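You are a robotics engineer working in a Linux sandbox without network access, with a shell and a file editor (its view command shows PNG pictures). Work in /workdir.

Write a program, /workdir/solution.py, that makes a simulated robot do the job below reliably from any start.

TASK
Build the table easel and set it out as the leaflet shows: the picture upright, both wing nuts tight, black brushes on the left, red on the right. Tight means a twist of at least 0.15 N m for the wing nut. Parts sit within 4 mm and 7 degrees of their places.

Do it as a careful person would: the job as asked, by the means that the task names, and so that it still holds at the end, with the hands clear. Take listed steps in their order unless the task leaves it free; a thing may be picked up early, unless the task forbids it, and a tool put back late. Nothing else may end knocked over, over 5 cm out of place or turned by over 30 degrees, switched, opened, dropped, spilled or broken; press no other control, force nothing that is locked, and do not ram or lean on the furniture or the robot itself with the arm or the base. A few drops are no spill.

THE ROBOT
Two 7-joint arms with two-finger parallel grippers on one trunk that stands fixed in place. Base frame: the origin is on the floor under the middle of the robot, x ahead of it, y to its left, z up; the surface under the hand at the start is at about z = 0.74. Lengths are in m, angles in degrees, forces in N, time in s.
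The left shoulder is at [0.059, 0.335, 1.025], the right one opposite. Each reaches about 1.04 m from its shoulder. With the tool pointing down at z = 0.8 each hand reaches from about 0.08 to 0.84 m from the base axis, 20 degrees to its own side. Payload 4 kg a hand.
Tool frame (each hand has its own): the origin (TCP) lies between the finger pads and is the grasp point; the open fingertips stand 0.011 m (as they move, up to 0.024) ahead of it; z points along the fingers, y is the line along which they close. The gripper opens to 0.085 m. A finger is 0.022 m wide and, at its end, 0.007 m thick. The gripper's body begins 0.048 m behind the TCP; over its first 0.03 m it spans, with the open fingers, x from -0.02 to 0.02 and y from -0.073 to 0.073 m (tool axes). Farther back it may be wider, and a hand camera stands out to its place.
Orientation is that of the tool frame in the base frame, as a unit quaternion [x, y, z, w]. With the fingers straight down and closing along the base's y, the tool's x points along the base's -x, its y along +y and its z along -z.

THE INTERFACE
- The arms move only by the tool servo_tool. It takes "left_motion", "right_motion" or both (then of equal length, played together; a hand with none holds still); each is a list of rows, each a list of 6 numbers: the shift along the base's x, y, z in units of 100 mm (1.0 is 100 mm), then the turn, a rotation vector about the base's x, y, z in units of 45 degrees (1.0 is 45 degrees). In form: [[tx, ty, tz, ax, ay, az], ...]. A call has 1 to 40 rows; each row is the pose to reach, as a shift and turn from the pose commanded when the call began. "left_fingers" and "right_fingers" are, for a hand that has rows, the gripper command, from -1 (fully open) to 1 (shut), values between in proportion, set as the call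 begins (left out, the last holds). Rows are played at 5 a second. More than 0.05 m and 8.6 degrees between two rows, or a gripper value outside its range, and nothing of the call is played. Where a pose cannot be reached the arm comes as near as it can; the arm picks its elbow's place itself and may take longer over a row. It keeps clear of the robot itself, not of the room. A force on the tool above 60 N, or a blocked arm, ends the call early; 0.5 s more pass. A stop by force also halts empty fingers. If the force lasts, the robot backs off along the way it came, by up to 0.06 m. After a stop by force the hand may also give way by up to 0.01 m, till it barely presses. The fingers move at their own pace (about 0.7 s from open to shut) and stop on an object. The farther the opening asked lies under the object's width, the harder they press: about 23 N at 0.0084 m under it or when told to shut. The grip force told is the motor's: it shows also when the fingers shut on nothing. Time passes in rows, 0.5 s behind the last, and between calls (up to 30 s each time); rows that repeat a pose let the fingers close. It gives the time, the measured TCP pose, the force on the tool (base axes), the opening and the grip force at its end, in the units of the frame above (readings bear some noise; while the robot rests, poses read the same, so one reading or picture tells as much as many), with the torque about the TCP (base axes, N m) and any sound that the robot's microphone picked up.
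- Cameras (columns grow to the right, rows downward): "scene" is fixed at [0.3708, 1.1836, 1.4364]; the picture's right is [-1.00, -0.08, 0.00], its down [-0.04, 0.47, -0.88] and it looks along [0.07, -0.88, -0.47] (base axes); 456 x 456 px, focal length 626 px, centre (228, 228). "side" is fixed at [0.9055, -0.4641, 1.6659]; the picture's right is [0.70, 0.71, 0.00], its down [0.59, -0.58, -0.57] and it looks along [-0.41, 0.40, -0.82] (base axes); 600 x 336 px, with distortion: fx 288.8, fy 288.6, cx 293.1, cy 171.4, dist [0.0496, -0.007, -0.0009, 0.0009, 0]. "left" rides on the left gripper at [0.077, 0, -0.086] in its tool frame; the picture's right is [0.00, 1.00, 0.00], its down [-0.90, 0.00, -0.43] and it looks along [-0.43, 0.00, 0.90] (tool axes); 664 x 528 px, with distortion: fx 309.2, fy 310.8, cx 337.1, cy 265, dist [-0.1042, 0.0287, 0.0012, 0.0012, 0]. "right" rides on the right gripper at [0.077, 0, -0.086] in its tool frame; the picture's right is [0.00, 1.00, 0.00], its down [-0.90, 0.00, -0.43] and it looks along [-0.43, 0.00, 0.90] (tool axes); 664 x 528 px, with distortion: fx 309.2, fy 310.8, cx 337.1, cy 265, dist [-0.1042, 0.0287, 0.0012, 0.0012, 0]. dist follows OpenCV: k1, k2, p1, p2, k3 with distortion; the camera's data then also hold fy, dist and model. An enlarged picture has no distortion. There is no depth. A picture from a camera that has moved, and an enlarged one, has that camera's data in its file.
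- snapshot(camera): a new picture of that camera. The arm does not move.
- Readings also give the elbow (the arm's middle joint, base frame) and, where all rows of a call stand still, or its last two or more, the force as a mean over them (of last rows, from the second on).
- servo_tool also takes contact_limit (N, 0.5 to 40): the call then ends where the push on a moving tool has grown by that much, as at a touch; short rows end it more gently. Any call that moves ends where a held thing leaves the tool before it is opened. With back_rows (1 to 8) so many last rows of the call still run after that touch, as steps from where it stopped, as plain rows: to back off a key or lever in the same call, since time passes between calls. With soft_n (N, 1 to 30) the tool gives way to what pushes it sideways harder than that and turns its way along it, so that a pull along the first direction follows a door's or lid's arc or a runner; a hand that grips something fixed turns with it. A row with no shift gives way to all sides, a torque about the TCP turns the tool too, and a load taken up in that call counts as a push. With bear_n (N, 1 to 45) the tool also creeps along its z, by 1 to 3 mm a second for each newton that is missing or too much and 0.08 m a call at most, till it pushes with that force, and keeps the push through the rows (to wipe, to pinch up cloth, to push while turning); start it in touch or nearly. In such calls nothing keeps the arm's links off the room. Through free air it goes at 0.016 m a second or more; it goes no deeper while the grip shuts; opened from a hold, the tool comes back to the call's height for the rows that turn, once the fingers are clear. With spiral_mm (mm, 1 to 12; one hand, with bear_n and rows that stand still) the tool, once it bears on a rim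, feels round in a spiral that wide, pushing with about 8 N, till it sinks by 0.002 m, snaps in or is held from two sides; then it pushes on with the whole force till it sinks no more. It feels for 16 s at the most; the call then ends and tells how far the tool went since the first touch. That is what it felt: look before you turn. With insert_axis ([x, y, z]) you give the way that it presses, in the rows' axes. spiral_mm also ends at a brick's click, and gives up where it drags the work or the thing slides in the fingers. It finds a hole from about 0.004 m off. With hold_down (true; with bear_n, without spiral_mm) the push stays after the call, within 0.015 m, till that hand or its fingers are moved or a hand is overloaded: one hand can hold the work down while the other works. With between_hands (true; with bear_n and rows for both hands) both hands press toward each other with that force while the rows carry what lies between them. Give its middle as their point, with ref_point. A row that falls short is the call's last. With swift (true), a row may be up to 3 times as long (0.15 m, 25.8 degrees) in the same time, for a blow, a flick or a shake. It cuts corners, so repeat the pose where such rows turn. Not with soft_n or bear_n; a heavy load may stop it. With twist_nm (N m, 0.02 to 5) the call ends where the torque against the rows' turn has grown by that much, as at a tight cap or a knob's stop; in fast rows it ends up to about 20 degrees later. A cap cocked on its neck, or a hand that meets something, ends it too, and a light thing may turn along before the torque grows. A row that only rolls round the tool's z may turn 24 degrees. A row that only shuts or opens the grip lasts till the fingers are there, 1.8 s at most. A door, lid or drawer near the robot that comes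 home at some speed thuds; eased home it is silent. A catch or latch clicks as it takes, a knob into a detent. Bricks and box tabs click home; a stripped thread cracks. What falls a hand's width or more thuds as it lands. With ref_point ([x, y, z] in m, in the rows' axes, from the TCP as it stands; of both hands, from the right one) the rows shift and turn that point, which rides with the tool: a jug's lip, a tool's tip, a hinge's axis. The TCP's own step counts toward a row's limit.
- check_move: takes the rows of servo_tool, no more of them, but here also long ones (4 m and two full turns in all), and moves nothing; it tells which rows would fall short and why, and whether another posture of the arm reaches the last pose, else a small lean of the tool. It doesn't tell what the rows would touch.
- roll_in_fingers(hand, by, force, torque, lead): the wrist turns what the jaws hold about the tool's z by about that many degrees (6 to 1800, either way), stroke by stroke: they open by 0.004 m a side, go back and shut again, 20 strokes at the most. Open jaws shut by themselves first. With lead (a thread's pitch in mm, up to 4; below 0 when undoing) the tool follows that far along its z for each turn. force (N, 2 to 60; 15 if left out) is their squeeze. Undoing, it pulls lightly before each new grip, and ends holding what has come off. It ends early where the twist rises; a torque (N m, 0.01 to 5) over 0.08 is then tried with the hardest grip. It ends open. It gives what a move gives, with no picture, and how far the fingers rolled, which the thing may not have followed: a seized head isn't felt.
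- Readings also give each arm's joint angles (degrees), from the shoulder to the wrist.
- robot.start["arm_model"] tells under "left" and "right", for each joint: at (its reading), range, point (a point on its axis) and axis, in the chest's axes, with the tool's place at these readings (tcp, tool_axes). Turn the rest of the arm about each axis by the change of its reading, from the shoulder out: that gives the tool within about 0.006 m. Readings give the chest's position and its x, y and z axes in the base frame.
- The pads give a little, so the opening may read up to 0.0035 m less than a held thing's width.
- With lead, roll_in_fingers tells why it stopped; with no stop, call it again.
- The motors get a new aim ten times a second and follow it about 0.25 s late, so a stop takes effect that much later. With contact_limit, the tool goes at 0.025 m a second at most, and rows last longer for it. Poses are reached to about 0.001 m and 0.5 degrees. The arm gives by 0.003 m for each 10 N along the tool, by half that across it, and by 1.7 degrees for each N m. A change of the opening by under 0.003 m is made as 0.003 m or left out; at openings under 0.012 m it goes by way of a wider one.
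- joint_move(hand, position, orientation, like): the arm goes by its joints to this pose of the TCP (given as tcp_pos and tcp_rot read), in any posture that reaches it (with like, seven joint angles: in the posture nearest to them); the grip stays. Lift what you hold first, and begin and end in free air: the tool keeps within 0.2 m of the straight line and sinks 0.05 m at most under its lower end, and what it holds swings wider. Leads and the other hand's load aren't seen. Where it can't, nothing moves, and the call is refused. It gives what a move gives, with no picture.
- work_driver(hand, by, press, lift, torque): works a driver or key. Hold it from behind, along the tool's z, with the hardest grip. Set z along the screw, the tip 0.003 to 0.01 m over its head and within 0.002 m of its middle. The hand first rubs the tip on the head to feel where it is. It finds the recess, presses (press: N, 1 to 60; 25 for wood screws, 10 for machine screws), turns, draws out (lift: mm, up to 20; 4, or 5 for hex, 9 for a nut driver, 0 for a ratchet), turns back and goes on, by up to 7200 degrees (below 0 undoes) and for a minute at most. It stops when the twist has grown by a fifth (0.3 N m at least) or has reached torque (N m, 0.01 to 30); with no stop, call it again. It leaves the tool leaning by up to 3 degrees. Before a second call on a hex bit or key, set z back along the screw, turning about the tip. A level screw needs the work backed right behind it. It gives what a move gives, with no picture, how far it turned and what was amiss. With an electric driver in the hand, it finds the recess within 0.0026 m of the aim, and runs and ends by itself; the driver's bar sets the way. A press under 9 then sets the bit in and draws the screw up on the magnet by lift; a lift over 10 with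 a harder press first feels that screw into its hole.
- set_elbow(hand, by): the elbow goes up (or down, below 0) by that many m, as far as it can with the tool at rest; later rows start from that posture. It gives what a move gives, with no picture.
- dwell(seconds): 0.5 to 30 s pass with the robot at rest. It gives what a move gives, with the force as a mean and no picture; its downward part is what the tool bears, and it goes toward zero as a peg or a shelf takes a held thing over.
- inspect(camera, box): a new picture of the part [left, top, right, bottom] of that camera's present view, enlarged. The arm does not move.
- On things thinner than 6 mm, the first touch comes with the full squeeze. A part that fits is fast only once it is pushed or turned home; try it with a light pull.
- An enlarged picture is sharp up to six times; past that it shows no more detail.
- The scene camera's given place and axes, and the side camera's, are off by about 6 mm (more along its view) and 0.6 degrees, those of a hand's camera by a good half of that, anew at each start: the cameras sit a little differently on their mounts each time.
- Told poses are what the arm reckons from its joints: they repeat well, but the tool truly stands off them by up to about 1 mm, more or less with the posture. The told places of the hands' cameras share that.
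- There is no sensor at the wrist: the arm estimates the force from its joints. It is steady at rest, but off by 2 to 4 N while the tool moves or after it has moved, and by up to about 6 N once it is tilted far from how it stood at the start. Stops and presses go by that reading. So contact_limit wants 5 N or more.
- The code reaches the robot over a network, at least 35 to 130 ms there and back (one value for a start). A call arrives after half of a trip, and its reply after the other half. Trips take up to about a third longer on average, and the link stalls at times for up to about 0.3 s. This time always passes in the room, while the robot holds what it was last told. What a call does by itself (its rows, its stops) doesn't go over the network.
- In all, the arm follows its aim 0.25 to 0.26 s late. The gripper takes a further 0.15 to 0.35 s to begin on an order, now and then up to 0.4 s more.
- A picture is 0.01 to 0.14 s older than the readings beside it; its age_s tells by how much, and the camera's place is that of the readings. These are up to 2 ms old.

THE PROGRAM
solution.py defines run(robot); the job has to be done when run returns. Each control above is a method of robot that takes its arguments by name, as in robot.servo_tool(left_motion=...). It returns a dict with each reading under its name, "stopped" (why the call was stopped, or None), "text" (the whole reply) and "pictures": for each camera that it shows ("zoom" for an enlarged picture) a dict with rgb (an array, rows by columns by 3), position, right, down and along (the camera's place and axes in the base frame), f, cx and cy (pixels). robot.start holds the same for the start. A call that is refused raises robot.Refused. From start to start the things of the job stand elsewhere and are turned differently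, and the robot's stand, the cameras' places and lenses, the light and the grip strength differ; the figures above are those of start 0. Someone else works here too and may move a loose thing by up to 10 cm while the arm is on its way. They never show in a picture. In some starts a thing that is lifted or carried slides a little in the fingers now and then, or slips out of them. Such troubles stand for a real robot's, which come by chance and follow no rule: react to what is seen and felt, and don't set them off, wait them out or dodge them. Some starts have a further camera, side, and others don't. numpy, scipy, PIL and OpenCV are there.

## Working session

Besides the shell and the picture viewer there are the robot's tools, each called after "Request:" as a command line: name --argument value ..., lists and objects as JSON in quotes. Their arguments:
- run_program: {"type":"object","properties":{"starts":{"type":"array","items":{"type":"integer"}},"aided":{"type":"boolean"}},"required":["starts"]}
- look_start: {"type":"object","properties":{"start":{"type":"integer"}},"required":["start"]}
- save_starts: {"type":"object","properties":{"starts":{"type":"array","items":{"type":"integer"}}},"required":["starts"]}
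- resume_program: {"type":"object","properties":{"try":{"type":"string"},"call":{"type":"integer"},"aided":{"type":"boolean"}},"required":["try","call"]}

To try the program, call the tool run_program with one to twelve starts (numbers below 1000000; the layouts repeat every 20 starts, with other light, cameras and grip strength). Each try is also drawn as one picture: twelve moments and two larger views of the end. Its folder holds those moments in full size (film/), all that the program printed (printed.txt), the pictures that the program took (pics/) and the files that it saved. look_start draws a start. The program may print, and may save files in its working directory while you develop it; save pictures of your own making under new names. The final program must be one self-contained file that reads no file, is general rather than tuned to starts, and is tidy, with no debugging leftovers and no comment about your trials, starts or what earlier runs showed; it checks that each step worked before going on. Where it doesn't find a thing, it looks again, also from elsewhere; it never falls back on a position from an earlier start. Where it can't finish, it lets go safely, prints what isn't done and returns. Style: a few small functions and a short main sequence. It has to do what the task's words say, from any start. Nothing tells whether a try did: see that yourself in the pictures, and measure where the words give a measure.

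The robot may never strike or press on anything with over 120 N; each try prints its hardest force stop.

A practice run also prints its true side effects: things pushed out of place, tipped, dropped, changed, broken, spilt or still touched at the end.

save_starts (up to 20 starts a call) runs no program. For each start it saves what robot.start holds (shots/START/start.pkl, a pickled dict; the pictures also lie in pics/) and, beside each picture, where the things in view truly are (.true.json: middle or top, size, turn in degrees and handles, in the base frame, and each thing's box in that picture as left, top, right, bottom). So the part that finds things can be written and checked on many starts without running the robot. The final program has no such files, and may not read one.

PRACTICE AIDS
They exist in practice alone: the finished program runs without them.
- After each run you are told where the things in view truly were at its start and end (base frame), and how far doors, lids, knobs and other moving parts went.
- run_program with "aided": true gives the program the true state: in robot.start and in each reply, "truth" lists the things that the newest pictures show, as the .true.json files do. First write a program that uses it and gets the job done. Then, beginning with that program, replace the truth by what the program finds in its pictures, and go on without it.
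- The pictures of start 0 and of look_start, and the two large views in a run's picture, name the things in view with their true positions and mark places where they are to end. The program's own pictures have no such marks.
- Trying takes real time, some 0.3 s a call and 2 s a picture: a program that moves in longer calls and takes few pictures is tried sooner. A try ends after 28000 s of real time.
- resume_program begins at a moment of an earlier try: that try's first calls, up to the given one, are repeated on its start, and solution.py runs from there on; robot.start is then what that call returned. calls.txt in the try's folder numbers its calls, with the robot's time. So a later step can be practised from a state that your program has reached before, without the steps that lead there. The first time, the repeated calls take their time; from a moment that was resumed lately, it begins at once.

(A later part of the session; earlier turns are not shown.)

```bash
cd /workdir; cat dev/g_grips.py dev/h_seeing.py
```

```text
# ----------------------------------------------------------------------------------------------
# Choosing grips
# ----------------------------------------------------------------------------------------------
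READY = 0.06        # how far the fingers stand back from a part before they take it


class Grip:
    """The tool's pose in a part's frame. The pads lie about the frame's origin and reach under mm below it."""

    def __init__(self, frame, tilt, width, under, cost=0.0, play=14, grounded=False):
        sine, cosine = np.sin(np.radians(max(abs(tilt), 0.01))), np.cos(np.radians(tilt))
        behind = under * sine / cosine
        ahead = min(under * cosine / sine, 22 / cosine - behind)
        way = 1 if tilt >= 0 else -1
        corner = frame @ at(way * (behind - ahead) / 2, 0, -under)
        self.pose = corner @ pointing(0, tilt) @ at(-11 * way, 0, -finger_tip(width * MM))
        self.width, self.open, self.cost = width * MM, (width + play) * MM, cost
        self.grounded = grounded        # whether the fingertips go down to the floor


class Goal:
    """Where a part is to be put. It hovers before the mouth, goes in along the way by depth, and is let go drop short."""

    def __init__(self, pose, way=-Z, depth=0.0, drop=0.0, hover=0.02, cost=0.0, turned=None, twist=0):
        self.pose, self.way, self.depth, self.drop, self.hover = pose, way, depth, drop, hover
        self.cost, self.turned, self.twist = cost, turned, twist

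    def short(self, distance):
        return moved(self.pose, -distance * self.way)


class Handling:
    """How a kind of part is handled, in mm and in its own frame.

    grips serve while it stands upright, pinches (point, axis and width) however it lies. It is lifted by lift
    and taken home by step. turns are the poses, from its seat, in which it may be put in. The hand steps aside by
    peek for a view of a seat that the part hides."""

    def __init__(self, grips, pinches, lift, step, turns=(np.eye(4),), drop=0, hover=12, peek=0, twist=0):
        self.grips, self.pinches, self.turns, self.twist = grips, pinches, turns, twist
        self.lift, self.drop, self.hover, self.peek = lift * MM, drop * MM, hover * MM, peek * MM
        self.way, self.depth = unit(step), np.linalg.norm(step) * MM

    def goal(self, seat, turned):
        pose = seat @ turned
        return Goal(pose, pose[:3, :3] @ self.way, self.depth, self.drop, self.hover, turned=turned, twist=self.twist)


def slat_grips(width, height, unders, end, middle=True, play=10):
    """Across a slat, at its middle or, leaning outward, at either end."""
    grips = [Grip(at(z=height) @ rz(yaw), tilt, width, under, abs(tilt) / 60 - under / 30, play)
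             for yaw in (-90, 90) for tilt in (0, -20, 20, -35, 35) for under in unders if middle]
    return grips + [Grip(at(0, side * end, height) @ rz(-90 * side * np.sign(tilt)), tilt, width, under,
                         0.5 + abs(tilt) / 100 - under / 30 + (tilt < 0), play)
                    for side in (-1, 1) for tilt in (38, 48, 58, -55, -62) for under in unders]


def slat_pinches(width, thickness):
    return [((0, y, thickness / 2), axis, size) for y in (0, -35, 35) for axis, size in ((X, width), (Z, thickness))]


ROUND = range(-180, 180, 30)
SPINS = [rz(angle) for angle in ROUND]
HANDLING = {
    'upright': Handling([Grip(at(z=height) @ rz(yaw), tilt, 18, 14, abs(tilt - 50) / 40 + height / 200 + abs(yaw) / 200, 20)
                         for height in (125, 145, 170) for tilt in (25, 34, 42, 50, 58) for yaw in (0, -90, 90)],
                        [((0, 0, z), axis, 18) for z in (125, 150) for axis in (X, Y)], 60, (0, 0, -30)),
    'peg': Handling([Grip(at(-18) @ rx(roll), tilt, 14, 8, abs(tilt - 40) / 60 + abs(roll) / 40, 10)
                     for tilt in (15, 24, 33, 42) for roll in (0, -20, 20)],
                    [((x, 0, 0), Y, 14) for x in (-16, -8)], 25, (26, 0, 0), [rx(angle) for angle in range(-60, 61, 15)]),
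    'ledge': Handling(slat_grips(48, 9, (7.5,), 82, middle=False, play=6), slat_pinches(48, 16), 40, (0, 0, -148), hover=34),
    'picture': Handling([Grip(at(0, y, 95) @ rz(yaw), tilt, 12, 10, abs(tilt) / 60 + abs(y) / 60, 12)
                         for yaw in (-90, 90) for tilt in (0, -15, 15, -28, 28) for y in (0, -22, 22)],
                        [((0, y, z), X, 12) for y, z in ((0, 93), (0, 12), (-62, 60), (62, 60))],
                        45, (0, 0, -12), [at(-6) @ ry(-lean) @ at(6) for lean in (1, 5, 9)]),
    'clamp bar': Handling(slat_grips(48, 7, (5.5, 11), 70), slat_pinches(48, 14), 35, (0, 0, -27), hover=41),
    'head rail': Handling(slat_grips(24, 5, (3.5, 9), 62), slat_pinches(24, 10), 30, (0, 0, -21)),
    'washer': Handling([Grip(at(z=1) @ rz(yaw), tilt, 18, 3.5, abs(tilt + 25) / 40, 10)
                        for yaw in ROUND for tilt in (0, -20, 20, -35)],
                       [((0, 0, 1), spin[:3, 0], 18) for spin in SPINS[:6]], 25, (0, 0, -11), SPINS, drop=5, peek=24),
    'nut': Handling([Grip(at(z=7) @ rz(yaw), tilt, 14, 4.5, abs(tilt + 12) / 30, 10)
                     for yaw in (-90, 90) for tilt in (0, -10, -20, -28)],
                    [((0, 0, 15), Y, 32), ((0, -10, 9), Z, 18), ((0, 10, 9), Z, 18)], 25, (0, 0, -9), SPINS, drop=5, peek=24, twist=120),
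    'palette': Handling([Grip(at(z=9) @ rz(yaw), tilt, 46, 6, abs(tilt) / 60, 10)
                         for yaw in (-90, 90) for tilt in (0, -15, 15, -30, 30)],
                        slat_pinches(46, 16), 30, (0, 0, -6), [rz(0), rz(180)]),
    'pot': Handling([Grip(at(z=30) @ rz(yaw), tilt, 44, 14, abs(tilt) / 80)
                     for yaw in ROUND for tilt in (0, -25, 25, -45, 45)],
                    [((0, 0, 26), axis, 44) for axis in (X, Y)], 50, (0, 0, -10), SPINS),
    'brush': Handling([Grip(at(z=95) @ rz(yaw), tilt, 10.4, 12, abs(tilt - 50) / 40)
                       for yaw in ROUND for tilt in (34, 42, 50, 58)],
                      [((0, 0, z), X, 10.4) for z in (95, 75)], 65, (0, 0, -35), SPINS),
}


def pinch_grips(bench, part):
    """Grips from above, as deep as the floor allows, for those of the part's pinches that lie about level."""
    grips = []
    for point, axis, width in HANDLING[part.kind].pinches:
        middle, axis = carry(part.pose, np.array(point) * MM), part.pose[:3, :3] @ axis
        if abs(axis[2]) > 0.5 and part.kind != 'picture':
            continue
        if part.kind == 'nut':
            middle, axis = middle - abs(axis[2]) * width * MM / 2 * Z, unit(axis * (1, 1, 0))
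        frame = shift(*middle)
        frame[:3, 1:3] = np.c_[axis, unit(Z - axis[2] * axis)]
        frame[:3, 0] = np.cross(frame[:3, 1], frame[:3, 2])
        height = (middle[2] - bench.floor(middle[None], part)[0]) / MM - 0.5
        tilts = (0, 15, 30) if part.kind == 'nut' else (0, 15, 30, 45, 58)
        grips += [Grip(inv(part.pose) @ frame @ rz(yaw), tilt, width, under, 2.5 + (tilt / 55) ** 2 - under / 15, 10, under == height)
                  for yaw in (0, 180) for tilt in {*tilts, *np.negative(tilts)}
                  for under in min(12, height) - np.array([0, 2, 4.5]) if under == height or under > 2.5]
    return grips


def crowding(poses, opening, obstacles):
    """A cost for how near to things the gripper comes on its way through the poses."""
    gripper, poses = gripper_boxes(round(opening, 3)), np.array(path_through(poses, 0.025))[:, None]
    tips = clearance((poses @ gripper[TIPS]).reshape(-1, 4, 4), obstacles, 0.004)
    body = clearance((poses @ np.delete(gripper, TIPS, axis=0)).reshape(-1, 4, 4), obstacles, 0.015) if tips > 0.3 * MM else 0
    return np.inf if body < 2 * MM else (0.004 - tips) * 100 + (0.015 - body) * 80


def taking(part, grip):
    """The tool's poses before a part, on it, and with the part lifted."""
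    taken = part.pose @ grip.pose
    return [taken @ shift(z=-READY), taken, moved(taken, HANDLING[part.kind].lift * Z)]


def placing(goal, grip):
    """The tool's poses with a part before its goal, in it, and after it has been let go."""
    placed = [goal.short(goal.drop) @ rz(-angle) @ grip.pose for angle in range(0, goal.twist + 1, 30)]
    return [goal.short(goal.depth + goal.hover) @ grip.pose, *placed, placed[-1] @ shift(z=-0.04)]


def ways_to_take(bench, part):
    """The grips that there is room for, each with its cost."""
    things, found = bench.things(part), []
    for grip in HANDLING[part.kind].grips * bool(part.pose[2, 2] > 0.9) + pinch_grips(bench, part):
        poses = taking(part, grip)
        if clearance(grip.pose @ gripper_boxes(round(grip.width, 3))[10:], part.shape.boxes) > 2 * MM:
            cost = grip.cost + crowding(poses[1:], grip.width, things)
            cost += np.isfinite(cost) and crowding(poses[:2], grip.open, things)
            found.append((cost + 1.5 * sum(apart(grip.pose, other)[1] < 10 for other in part.failed), grip))
    return [(cost, grip) for cost, grip in found if np.isfinite(cost)]


def seat_goals(part, seat):
    """A function that gives the part's goals in its seat for a grip."""
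    how = HANDLING[part.kind]
    goals = [how.goal(seat, turned) for turned in how.turns]
    for goal in goals:
        goal.cost = apart(goal.pose, part.pose)[1] / 150
    return lambda grip: goals if part.kind != 'nut' or grip in how.grips else []


def free_spots(bench, part):
    """Level places on the base, the trays or the table between them, with room for the part at some turn."""
    lying = np.concatenate([corners_of(other.boxes[:1]) for other in bench.parts if other.kind in (*PACKED, 'base')])
    low, high = lying.min(axis=0) + 0.04, lying.max(axis=0) + (0.1, -0.04, 0)
    width, length = np.array(FOOTPRINTS[part.kind]) * MM / 2 + 0.008
    patch = np.array([(x, y, 0) for x in np.linspace(-width, width, 5) for y in np.linspace(-length, length, 5 + int(length / 0.004))])
    frames = [shift(x, y, TABLE) @ rz(yaw) for x in np.arange(low[0], high[0], 0.015) for y in np.arange(low[1], high[1], 0.015)
              for yaw in ((0,) if length < 0.04 else (0, 90))]
    floors = bench.floor(np.concatenate([carry(frame, patch) for frame in frames]), part).reshape(len(frames), -1)
    spots = [moved(frame, (floor[0] - TABLE) * Z) for frame, floor in zip(frames, floors) if np.ptp(floor) < 2 * MM]
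    room, things = shift(z=0.054) @ np.diag([width, length, 0.05, 1]), bench.things(part)
    places = np.array([place_of(spot) for spot in spots]).reshape(-1, 3)
    costs = np.linalg.norm(places - (0.42, (part.middle[1] + bench.base.pose[1, 3]) / 2, TABLE), axis=1)
    costs += 5 * np.maximum(0, 0.11 - distance_to(things, places + 0.13 * Z))
    found = []
    for spot in (spots[index] for index in np.argsort(costs)):
        if len(found) < 8 and all(apart(spot, other)[0] > 0.05 for other in found) and clearance((spot @ room)[None], things) > 0:
            found.append(spot)
    return found


def rest_goals(bench, part, now):
    """A function that gives the goals for setting the part down with a grip, best in a way better than it lies now."""
    spots, rests = free_spots(bench, part), RESTS[part.kind]
    now = np.argmax([min(rest[2, :3] @ now[2, :3], 0.7) for rest in rests])
    yaws = ROUND if FOOTPRINTS[part.kind][1] < 64 else (0, 180)

    def goals(grip):
        found = []
        for rank, rest in enumerate(rests):
            down = (rest @ grip.pose)[:3, 2]
            tilt = np.degrees(np.arccos(np.clip(-down[2], -1, 1)))
            lean = np.clip(tilt - 40, 0, LEANS.get(part.kind, 0))
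            pose = turn(unit(np.cross(down, -Z)) * lean) @ rest
            lowest = [corners_of(boxes)[:, 2].min() for boxes in (
                pose @ part.shape.boxes, pose @ grip.pose @ gripper_boxes(round(grip.open, 3))[TIPS])]
            rise = max(lean / 25 * MM - lowest[0], 0.002 - lowest[1]) if lean else max(0, 0.0005 - lowest[1])
            if tilt - lean < 68 and rise + lowest[0] < 0.013:
                cost = rank + 4 * (rank >= now) + (tilt - lean) / 60 + (rise + lowest[0]) * 100
                found += [Goal(spot @ rz(yaw) @ shift(z=rise) @ pose, cost=cost + 0.1 * index, turned=spot @ rz(yaw) @ rest)
                          for index, spot in enumerate(spots) for yaw in yaws]
        return found
    return goals


def plan(bench, part, goals_for, holder=None):
    """The best hand, grip and goal for moving the part, after their cost. The holder, if any, keeps its grip."""
    things, options = bench.things(part), []
    hands = [holder] if holder else bench.hands.values()
    for cost, grip in [(0, holder.grip)] if holder else ways_to_take(bench, part):
        for hand in hands:
            first = [] if holder else taking(part, grip)
            across = max(0, (bench.base.pose[1, 3] - part.pose[1, 3]) * SIDES[hand.side]) * 6
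            if holder or hand.chain.may_reach(first):
                options += [(cost + goal.cost + across, hand, grip, goal, first) for goal in goals_for(grip)]
    best, tries = (np.inf, None, None, None), 0
    for cost, hand, grip, goal, first in sorted(options, key=lambda option: option[0]):
        if cost >= best[0] - 0.2 or tries > (25 if best[0] - cost < 2 else 100):
            break
        last = placing(goal, grip)
        if hand.chain.may_reach(last):
            cost += crowding(last, grip.width + 8 * MM, things)
            if cost < best[0] - 0.2:
                hand.chain.avoid, hand.chain.tops = hand.other.chain.column, bench.tops(part)
                cost += hand.chain.effort(first + last, hand.joints)
                best, tries = min(best, (cost, hand, grip, goal), key=lambda option: option[0]), tries + 1
    trace('plan', part.kind, best[0], tries, *((best[1].side, best[2].pose, best[3].turned) if best[1] else ()))
    return best


# ----------------------------------------------------------------------------------------------
# Keeping track of the parts by eye
# ----------------------------------------------------------------------------------------------
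def see_group(bench, views, parts, frame, spread, changes=None, radius=np.inf):
    """Corrects the poses of parts that are one body, from their edges near the frame. Gives the views' support."""
    shape, screens = Shape(), bench.screens(*parts)
    for part in parts:
        shape.include(part.shape, inv(frame) @ part.pose)
    if changes is None:
        pose, support = refine(views, shape.within(radius), frame, spread, screens=screens)
    else:
        pose, support = relocate(views, shape.within(radius), frame, spread, changes, screens)
    trace('  group', parts[0].kind, len(parts), radius, inv(frame) @ pose, support)
    for part in parts:
        part.pose = pose @ inv(frame) @ part.pose
    return support


def see_lying(bench, part, view):
    """Corrects the pose of a part that lies about where it was last seen. Gives the view's support."""
    turning = min(15, 600 / FOOTPRINTS[part.kind][1])
    return see_group(bench, [view], [part], shift(*part.middle), (2, 2, 1, 0.4, 0.4, turning / 2),
                     grid((7, 1), (7, 1), None, None, None, (turning, turning / 3)))


def see_held(hand, view):
    """Corrects how the load sits in the fingers. Tells whether it has slid."""
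    pads, screens = hand.felt @ at(z=12), hand.bench.screens(hand.load)
    shape, spread = Shape().include(hand.load.shape, at(z=-12) @ hand.taken), (1.2, 0.3, 1.2, 0.3, 1, 0.3)
    down = -pads[2, :3] * (1, 0, 1)
    slides = np.array([at(*down * way) @ ry(angle) for way in range(0, 36) for angle in range(-12, 13, 2)])
    pose, support = relocate([view], shape, pads, spread, slides, screens)
    if support < 0.65:
        pose, support = relocate([view], shape, pose, spread, grid((14, 2), None, (14, 2), None, (45, 2.5)), screens)
    trace('held', hand.load.kind, inv(pads) @ pose, support)
    hand.hold = inv(hand.felt) @ pose @ at(z=-12) @ hand.taken
    hand.load.pose = hand.felt @ hand.hold
    distance, angle = apart(pads, pose)
    if distance > 4 * MM or angle > 4:
        trace('SLID')
        hand.taken = hand.hold
    return hand.taken is hand.hold


def see_easel(bench, view):
    """Corrects the pose of the base and of the uprights, which lean in their sockets. Gives the view's support."""
    base = bench.base
    level = shift(*base.pose[:2, 3], (base.pose[2, 3] + TABLE) / 2) @ rz(yaw_of(base.pose)) @ inv(base.pose)
    for part in bench.built:
        part.pose = level @ part.pose
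    support = see_group(bench, [view], bench.built, base.pose, (2, 2, 1, 0.4, 0.4, 0.7))
    for reach, enough in ((6, 0.7), (24, 0.45)):
        if support < enough:
            support = see_group(bench, [view], bench.built, base.pose, (2, 2, 1, 0.4, 0.4, 0.7),
                                grid((reach, reach / 8), (reach, reach / 8), None, None, None, (reach / 3, reach / 12)))
    rack = [part for part in bench.built[1:] if part.kind == 'upright' or is_on_uprights(part.seat)]
    if any(part.kind == 'head rail' for part in rack):
        see_group(bench, [view], rack, base.pose @ FOOT, (0.4, 0.4, 0.3, 0.4, 0.6, 0.6),
                  grid(None, None, None, (1.2, 0.3), (1.8, 0.3), (2, 1)))
        return support
    rests = [inv(seat_of(bench, part.seat)) @ part.pose for part in rack[2:]]
    for part in rack[:2]:
        socket = base.pose @ part.seat
        lean = turn(np.degrees(np.cross(Z, carry(inv(socket) @ part.pose, 0.2 * Z) / 0.2)))
        guess = socket @ lean @ rz(yaw_of(inv(socket) @ part.pose))
        part.pose, seen = refine([view], part.shape, guess, (0.4, 0.4, 0.3, 0.5, 0.5, 0.5), screens=bench.screens(part))
        trace('  upright', inv(socket) @ part.pose, seen)
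    for part, rest in zip(rack[2:], rests):
        part.pose = seat_of(bench, part.seat) @ rest
    return support


def see_stud(bench, view, seat):
    """Corrects the pose of the upright under the seat from the tip of its screw, which has play in the head rail."""
    upright = min(bench.all('upright'), key=lambda part: abs(part.seat[1, 3] - seat[1, 3]))
    shape, tip = stud_shape(24), upright.pose @ STUD
    guess = search([view], shape, tip, grid((3, 0.25), (3, 0.25)), 0.3)[0]
    pose, support = refine([view], shape, guess, (1, 1, 0.1, 0, 0, 0), (0.6, 0.4, 0.3))
    trace('  stud', inv(tip) @ pose, support)
    if support > 0.5:
        upright.pose = pose @ inv(STUD)


def is_on_uprights(seat):
    local = carry(inv(FOOT), place_of(seat))
    return abs(local[0]) < 0.02 and local[2] > 0.03


def seat_of(bench, seat):
    """Where a seat of the base's frame is now. Those on the uprights lean with the nearest one, or with both."""
    uprights = [part for part in bench.all('upright') if part.seat is not None and part.seat[1, 3] * seat[1, 3] > -1e-4]
    if not is_on_uprights(seat):
        return bench.base.pose @ seat
    tops = [carry(part.pose, 0.2 * Z) for part in sorted(uprights, key=lambda part: part.seat[1, 3])]
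    up = unit(sum(part.pose[:3, 2] for part in uprights))
    ahead = unit(np.cross(tops[1] - tops[0] if len(tops) == 2 else bench.base.pose[:3, 1], up))
    rack = shift(*np.mean([place_of(part.pose) for part in uprights], axis=0))
    rack[:3, :3] = np.c_[ahead, np.cross(up, ahead), up]
    return rack @ shift(y=-np.mean([part.seat[1, 3] for part in uprights])) @ inv(FOOT) @ seat


def find_easel(hand):
    """Looks at the whole easel, and searches for it if it has been moved."""
    bench, base = hand.bench, hand.bench.base
    view = hand.go_and_look(carry(base.pose, (0, 0, 0.05)), 0.42)
    if see_easel(bench, view) < 0.5:
        guess = search([view], base.shape, base.pose, grid((110, 4), (110, 4), None, None, None, (30, 3)), 4)[0]
        change = locate([view], base.shape, guess, 6, 3)[0] @ inv(base.pose)
        for part in bench.built:
            part.pose = change @ part.pose
        if see_easel(bench, view) < 0.4:
            raise Trouble('the easel is not to be seen')
```

```bash
cd /workdir; cat dev/i_handling.py dev/j_nuts.py
```

```text
# ----------------------------------------------------------------------------------------------
# Taking a part and putting it in its seat
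# ----------------------------------------------------------------------------------------------
PECKS = [(0, 0)] + [(radius * np.cos(angle), radius * np.sin(angle))
                    for radius in (1.2, 2.4) for angle in np.radians((0, 180, 60, 240, 120, 300)) + radius]


def take(hand, part, grip, then):
    """Takes the part with that grip and lifts it, in a posture that lets the tool go on through the poses in then."""
    hand.other.park()
    hand.fingers(grip.open)
    ready, *later = taking(part, grip)
    hand.travel(ready, later + then)
    if see_lying(hand.bench, part, hand.look(np.r_[corners_of(part.boxes), around(shift(*part.middle), 0.02)])) < 0.45:
        raise Lost(part)
    part.failed.append(grip.pose)
    ready, taken, lifted = taking(part, grip)
    hand.go(taken @ shift(z=-0.03))
    near = moved(taken, 3 * MM * grip.grounded * Z)
    if hand.go(near, step=0.005, contact_limit=8) and apart(hand.felt, near)[0] > 2.5 * MM:
        raise Trouble(f'the fingers met something on the way to the {part.kind}')
    if grip.grounded:
        hand.go(moved(taken, -5 * MM * Z), step=0.7 * MM, contact_limit=6)
        trace('floor', (place_of(hand.felt) - place_of(taken)) * 1000, hand.force)
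        taken = moved(taken, (hand.felt[2, 3] - taken[2, 3] + 0.5 * MM) * Z)
        hand.go(taken)
    hand.fingers(0)
    trace('gripped', hand.opening * 1000, grip.width * 1000, hand.force)
    if not -max(3 * MM, 7 * MM * (grip not in HANDLING[part.kind].grips)) < hand.opening - grip.width < 2.5 * MM or hand.opening < 3 * MM:
        hand.fingers(max(grip.open, hand.opening + 0.006))
        raise Lost(part)
    off = inv(hand.felt) @ taken
    hand.pick_up(part, shift(*place_of(off) * (1, 0, 1)) @ ry(turn_of(off)[1]) @ inv(grip.pose))
    hand.go(lifted, step=0.008)
    height = corners_of(part.boxes)[:, 2].min()
    see_held(hand, look_at_load(hand))
    part.failed.pop()
    if corners_of(part.boxes)[:, 2].min() < height - 5 * MM:
        hand.go(moved(lifted, (height - corners_of(part.boxes)[:, 2].min()) * Z), step=0.008)


def look_at_load(hand):
    corners = corners_of(hand.load.boxes)
    return hand.look(np.r_[corners, corners - 0.02 * Z, around(hand.felt, 0.015)])


def bring(hand, goal):
    """Takes the load toward its goal and stops in free air; by a new way if it has slid."""
    for _ in range(3):
        poses = placing(goal, hand.grip)
        hand.travel(poses[0], poses[1:], short=True)
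        if not see_held(hand, look_at_load(hand)):
            return
    raise Trouble(f'the {hand.load.kind} keeps sliding')


def line_up(hand, seat, turned):
    """Brings the load up to the mouth of its seat, correcting by eye as it goes. Gives its goal."""
    bench, how = hand.bench, HANDLING[hand.load.kind]
    views = [hand.look()]
    see_held(hand, views[0])
    see_easel(bench, views[0])
    mouth, near = how.goal(seat_of(bench, seat), np.eye(4)).short(how.depth), (1.5, 1.5, 1, 0.04, 0.04, 0.4)
    if how.peek:
        hand.go(moved(hand.pose @ shift(x=-how.peek), 0.012 * Z), step=0.008)
        views.append(hand.look(around(mouth, 0.03)))
        see_group(bench, views, bench.built, mouth, near, radius=0.085)
        see_stud(bench, views[1], seat)
    for gap in (7, 3.5, 7, 3.5, 7, 3.5, None):
        if not how.peek:
            see_group(bench, views[:2] + views[2:][-1:], bench.built, mouth, near, radius=0.085)
        goal = how.goal(seat_of(bench, seat), turned)
        off = place_of(goal.pose) - place_of(hand.load.pose)
        trace('off', inv(goal.pose) @ hand.load.pose)
        if (off @ goal.way < how.depth + 5 * MM and np.linalg.norm(np.cross(off, goal.way)) < 1.3 * MM
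                and apart(goal.pose, hand.load.pose)[1] < 1.2):
            return goal
        if gap is None:
            raise Trouble(f'the {hand.load.kind} could not be lined up')
        left = max(off @ goal.way - 0.004, how.depth + gap * MM)
        hand.go(*[goal.short(distance) @ inv(hand.hold) for distance in (left, how.depth + gap * MM)], step=0.004)
        views.append(hand.look(np.concatenate([corners_of(hand.load.boxes), around(mouth, 0.025)])))
        see_held(hand, views[-1])


def way_left(hand, goal):
    return (place_of(goal.pose) - place_of(hand.load.pose)) @ goal.way


def feed(hand, goal, short, step, limit):
    """Moves the load toward its goal till that much is left or it is held up. Gives the way that is left."""
    left = way_left(hand, goal)
    for _ in range(6):
        poses = [goal.short(distance) @ inv(hand.hold) for distance in (max(left - 1.5 * MM, short), short)]
        stop = hand.go(*poses, step=step, contact_limit=limit)
        before, left = left, way_left(hand, goal)
        trace('feed', left * 1000, stop and 'stop', hand.force @ goal.pose[:3, :3], inv(goal.pose) @ hand.load.pose)
        if not stop or left < max(short, 0) + 1.5 * MM or left > before - 1.5 * MM:
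            break
    return left


def feel_stud(hand, goal):
    """Touches the screw's tip with the rim of the load, and corrects the goal along the line of sight."""
    aside = copy.copy(goal)
    aside.pose = goal.pose @ at(y=4.7)
    hand.go(aside.short(goal.depth + 4 * MM) @ inv(hand.hold), step=0.002)
    higher = feed(hand, aside, goal.depth - 7 * MM, 0.7 * MM, 6) - goal.depth
    hand.go(aside.short(goal.depth + higher + 3 * MM) @ inv(hand.hold), step=0.002)
    sight = place_of(hand.felt @ CAMERA) - place_of(goal.short(goal.depth))
    trace('tip', higher * 1000)
    if higher > -5 * MM:
        goal.pose = moved(goal.pose, -sight * higher / (sight @ goal.way))


def shove(hand, pose, way, limit):
    """Pushes the tool along the way to the pose with up to limit N, making up for the arm's give. Then it eases off."""
    calm, trim = hand.force, np.zeros(3)
    give = hand.chain.give(hand.joints, way)
    for _ in range(40):
        error = place_of(pose) - place_of(hand.felt)
        left, push = error @ way, (calm - hand.force) @ way
        if left < 0.3 * MM or push > limit:
            break
        trim += 0.3 * (error - left * way)
        ahead = (place_of(hand.pose) - place_of(pose)) @ way + min(left + 1.5 * MM, 3 * MM)
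        if hand.go(moved(pose, ahead * way + trim + (give - (give @ way) * way) * (push + 2) * (push > 1.5)), step=2 * MM):
            raise Trouble('the push was stopped')
    trace('shove', left * 1000, push, (error - left * way) * 1000, calm - hand.force - push * way)
    hand.go(hand.felt, step=3 * MM)
    return left


def has_entered(hand, goal):
    """Tries the mouth of the seat with the load."""
    if hand.load.kind == 'peg':
        return shove(hand, goal.short(14 * MM) @ inv(hand.hold), goal.way, 15) < 7 * MM
    inside = max(goal.depth - 7 * MM, goal.drop)
    return feed(hand, goal, inside, 0.7 * MM, 6) < inside + 2.5 * MM


def enter(hand, seat, turned):
    """Gets the load into the mouth of its seat, pecking round where it should be if need be. Gives its goal."""
    for count, peck in enumerate(PECKS * 2):
        if count % 3 == 0:
            seen = line_up(hand, seat, turned)
            if HANDLING[hand.load.kind].peek:
                feel_stud(hand, seen)
            across = np.linalg.svd(seen.way[None])[2][1:]
        goal = copy.copy(seen)
        goal.pose = moved(seen.pose, peck @ across * MM)
        hand.go(goal.short(goal.depth + 3 * MM) @ inv(hand.hold), step=0.002)
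        if has_entered(hand, goal):
            return goal
        hand.go(moved(hand.felt, (way_left(hand, goal) - goal.depth - 4 * MM) * goal.way), step=0.003)
    raise Trouble(f'the {hand.load.kind} did not enter its seat')


def slide_home(hand, goal):
    """Takes a load that has entered its seat the rest of the way."""
    if way_left(hand, goal) > goal.drop + 7 * MM and feed(hand, goal, goal.drop + 4 * MM, 3 * MM, 8) > goal.drop + 7 * MM:
        raise Trouble(f'the {hand.load.kind} stuck on its way')
    if feed(hand, goal, goal.drop or -4 * MM, 0.7 * MM, 5) > goal.drop + 2.5 * MM:
        raise Trouble(f'the {hand.load.kind} did not go home')


def press_peg_home(hand, seat):
    """Pushes on the peg's head with the leading edge of the shut fingertips."""
    home = seat_of(hand.bench, seat)
    way, slant = home[:3, 0], shift(*carry(home, -0.016 * X) - place_of(hand.pose)) @ hand.pose
    pushing = slant @ at(11, 0, -finger_tip(0) + 1)
    hand.go(moved(hand.pose, -0.02 * way), step=0.008)
    hand.go(moved(pushing, -0.027 * way), step=0.008)
    hand.fingers(0)
    left = shove(hand, moved(pushing, 1.5 * MM * way), way, 36)
    hand.go(moved(hand.pose, -0.006 * way))
    return left


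def hold_base_down(hand, busy, line_y):
    """Presses the base onto the table, clear of the other hand's poses and near the line that it pushes along."""
    bench, side = hand.bench, SIDES[hand.side]
    others = np.concatenate([pose @ gripper_boxes(0.025) for pose in busy])
    things = np.concatenate([bench.screens(bench.base, hand.other.load), bench.clutter, bench.base.boxes[1:2]])
    hand.mind_surroundings()
    options = []
    places = (-62, 112, 18.4), (-62, 36, 18.4), (-15, 60, 18.4), (-15, 90, 18.4), (-62, -30, 18.4), (45, 128, 53.6)
    for (x, y, z), lean, yaw in itertools.product(places, (5, 15, 25, 35), (-90, 90, 0, 180)):
        pose = bench.base.pose @ at(x, y * side, z + 11 * np.sin(np.radians(lean))) @ rx(-lean * side) @ pointing(yaw, 0) @ at(z=-24.3)
        poses = [pose @ shift(z=-READY), pose]
        gap = min(clearance(pose @ gripper_boxes(0.0), others, 0.05) for pose in poses)
        if gap > 0.02:
            options.append((crowding(poses, 0.0, things) + abs(y * side * MM - line_y) * 8 + (0.05 - gap) * 30 + lean / 25, poses))
    options = [(cost + hand.chain.effort(poses, hand.joints), poses) for cost, poses in sorted(options, key=lambda option: option[0])[:30]]
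    cost, (ready, pose) = min(options, key=lambda option: option[0], default=(np.inf, (None, None)))
    if not np.isfinite(cost):
        raise Trouble('there is no room to hold the base')
    hand.fingers(0)
    hand.travel(ready, [pose])
    hand.go(moved(pose, 0.005 * Z), step=0.015)
    hand.follow([hand.pose] * 8, bear_n=36, hold_down=True, insert_axis=[0, 0, -1])
    trace('hold', cost, inv(bench.base.pose) @ pose, hand.force, inv(pose) @ hand.felt)


def put_in(hand, seat, turned):
    """Takes the load to its seat and leaves it there."""
    bench, part, how = hand.bench, hand.load, HANDLING[hand.load.kind]
    bring(hand, how.goal(seat_of(bench, seat), turned))
    if see_easel(bench, hand.look()) < 0.4:
        find_easel(hand)
        bring(hand, how.goal(seat_of(bench, seat), turned))
    poses = placing(how.goal(seat_of(bench, seat), turned), hand.grip)
    if not np.isfinite(crowding(poses, hand.width, bench.things(part) @ np.diag([0.9, 0.9, 0.9, 1]))):
        trace('CROWDED')
    hand.go(poses[0], step=0.015)
    checkpoint(hand.bench, 'hover ' + part.kind)
    if part.kind == 'nut':
        start_thread(hand, enter(hand, seat, turned))
        checkpoint(hand.bench, 'started')
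        run_down(bench, part, hand)
        part.seat = seat
        return
    if part.kind == 'peg':
        hold_base_down(hand.other, poses, seat[1, 3])
        enter(hand, seat, turned)
        hand.let_go()
        press_peg_home(hand, seat)
        hand.other.back_off(READY)
    else:
        slide_home(hand, enter(hand, seat, turned))
        hand.let_go()
    hand.back_off(0.04)
    part.seat, part.pose = seat, seat_of(hand.bench, seat) @ (np.eye(4) if part.kind == 'picture' else turned)


def set_down(hand, goal):
    """Leaves the load at a free place."""
    part = hand.load
    bring(hand, goal)
    hand.go(placing(goal, hand.grip)[0], step=0.015)
    feed(hand, goal, 0, 2 * MM, 5)
    hand.let_go()
    hand.back_off(0.04)
    part.pose, part.failed = goal.turned, []


def sits_in(hand, part, seat):
    """Looks whether the part is in its seat."""
    view = hand.look()
    see_easel(hand.bench, view)
    pose, support = refine([view], part.shape, part.pose, (2, 2, 2, 1.5, 1.5, 1.5), screens=hand.bench.screens(part))
    trace('seated', part.kind, inv(part.pose) @ pose, support)
    return True


# ----------------------------------------------------------------------------------------------
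# Screwing a wing nut on
# ----------------------------------------------------------------------------------------------
FORK = 0.009        # the opening with which the fingers straddle the wings loosely
WIDE = 0.04         # the opening with which they pass round the wings
SWEEP = 260         # how far the wrist may turn in one stroke
SLACK = 12          # how far the wings lag behind the fork
TIGHT = 0.42        # by how many N m the twist's reading has to grow; that leaves about 0.3 on the nut


class Fork:
    """The fingers about the axis of a nut, leaning if need be. Angles count clockwise, from 0 to SWEEP."""

    def __init__(self, hand, nut, lean, start):
        self.hand, self.nut, self.lean = hand, nut, lean
        self.frame = nut.pose @ rz(-start)
        self.height = 14.0      # of the fingertips over the nut's underside, in mm

    def pose(self, angle, rise=0.0):
        wings = shift(*carry(self.nut.pose, 0.015 * Z))
        frame = moved(self.frame, place_of(self.nut.pose) - place_of(self.frame))
        tips = frame @ rz(-angle) @ at(z=self.height + rise) @ pointing(90, 0)
        return wings @ turn(self.lean) @ inv(wings) @ tips @ at(z=-finger_tip(FORK))

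    def sweep(self):
        return [self.pose(0, 35)] + [self.pose(angle) for angle in np.linspace(0, SWEEP, 5)]

    @property
    def angle(self):
        """The angle that the tool has."""
        return wrap(turn_of(inv(self.pose(SWEEP / 2)) @ self.hand.felt)[2]) + SWEEP / 2

    @property
    def wings(self):
        """The least angle at which the fingers lie along the wings."""
        return -yaw_of(inv(self.frame) @ self.nut.pose) % 180

    def turn_to(self, angle, step, **options):
        angles = np.linspace(self.angle, angle, int(abs(angle - self.angle) / step) + 2)
        return self.hand.follow([self.pose(angle) for angle in angles], **options)

    def straddle(self, opening):
        """Opens the fingers, turns them back to the wings and closes them to that opening."""
        self.hand.fingers(WIDE)
        self.turn_to(self.wings, 20)
        self.hand.fingers(opening)

    def drove_to(self, angle):
        """Notes that the wings have been turned to that angle. The thread's pitch is 1 mm."""
        by = max(0.0, angle - self.wings)
        self.nut.pose = self.nut.pose @ rz(-by) @ at(z=-by / 360)
        return by


def start_thread(hand, goal):
    """Turns the nut, which is on the tip of its screw, under a light push, and lets it go."""
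    nut, grip = hand.load, hand.grip
    poses = [goal.short(goal.drop - MM) @ rz(-angle) @ grip.pose for angle in range(0, goal.twist + 1, 6)]
    if hand.follow(poses, twist_nm=0.35):
        hand.go(*poses[:1 + np.argmin([apart(hand.felt, pose)[1] for pose in poses])][::-1])
        raise Trouble('the nut did not catch its thread')
    hand.go(hand.felt)
    hand.load = None
    hand.fingers(WIDE)
    hand.back_off(0.035)
    see_nut(hand, nut)


def see_nut(hand, nut):
    """Corrects the pose of a nut on its screw."""
    view = hand.look(around(nut.pose, 0.03))
    changes = grid((4, 1), (4, 1), None, None, None, (90, 7.5))
    pose, support = relocate([view], nut.shape, nut.pose, (1.5, 1.5, 2, 0.1, 0.1, 6), changes)
    trace('  nut', inv(nut.pose) @ pose, support)
    if support < 0.5:
        raise Lost(nut)
    nut.pose = pose


def set_fork(bench, nut, handy):
    """Brings the hand that can best turn the nut over it, leaning toward its shoulder as far as it must."""
    options = []
    for hand in bench.hands.values():
        hand.chain.avoid, hand.chain.tops = hand.other.chain.column, bench.tops()
        axis = unit(np.cross(nut.pose[:3, 2], hand.chain.points[1] - place_of(nut.pose)))
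        for lean in (0, 7, 14, 21):
            forks = [Fork(hand, nut, lean * axis, start) for start in range(0, 360, 45)]
            options += [(hand.chain.effort(fork.sweep(), hand.joints) + lean / 10 + (hand is not handy), fork) for fork in forks]
            if min(cost for cost, _ in options) < lean / 10 + 2:
                break
    cost, fork = min(options, key=lambda option: option[0])
    trace('fork', cost, fork.hand.side, np.linalg.norm(fork.lean))
    if not np.isfinite(cost):
        raise Trouble('the nut is out of reach')
    fork.hand.other.park()
    fork.hand.fingers(WIDE)
    fork.hand.travel(fork.sweep()[0], fork.sweep()[1:])
    see_nut(fork.hand, nut)
    return fork


def tighten(fork):
    """Shuts the fingers on the wings and turns till the twist is high or prises them open. Tells whether it did."""
    hand = fork.hand
    fork.straddle(0)
    calm, width, tight = hand.torque, hand.opening, False
    for angle in np.arange(fork.wings + 4, fork.wings + 76, 4):
        hand.follow([fork.pose(angle)])
        twist = (calm - hand.torque) @ hand.felt[:3, 2]
        tight = width > 2 * MM and (twist > TIGHT or hand.opening > width + 3 * MM)
        if tight:
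            break
    trace('tighten', tight, fork.angle - fork.wings, twist, width * 1000, hand.opening * 1000)
    fork.drove_to(fork.angle - 5 * tight)
    return tight


def run_down(bench, nut, handy):
    """Spins a nut that has caught its thread down its screw, stroke by stroke, and tightens it."""
    fork = set_fork(bench, nut, handy)
    hand, turned = fork.hand, 0.0
    hand.go(fork.pose(0), step=0.008)
    fork.straddle(FORK)
    hand.go(fork.pose(fork.wings, -10), step=0.7 * MM, contact_limit=6)
    fork.height += (place_of(hand.felt) - place_of(fork.pose(fork.wings))) @ nut.pose[:3, 2] / MM + 1.5
    trace('height', fork.height)
    tight = False
    while not tight and turned < 9 * 360:
        met = fork.turn_to(SWEEP, 14, twist_nm=0.25)
        turned += fork.drove_to(fork.angle - SLACK) + 1
        trace('stroke', met and 'met', turned, hand.opening * 1000)
        tight = met and tighten(fork)
        if not tight:
            fork.straddle(FORK)
    hand.fingers(WIDE)
    hand.back_off(0.04)
    if not tight:
        raise Trouble('the nut did not get tight')
```

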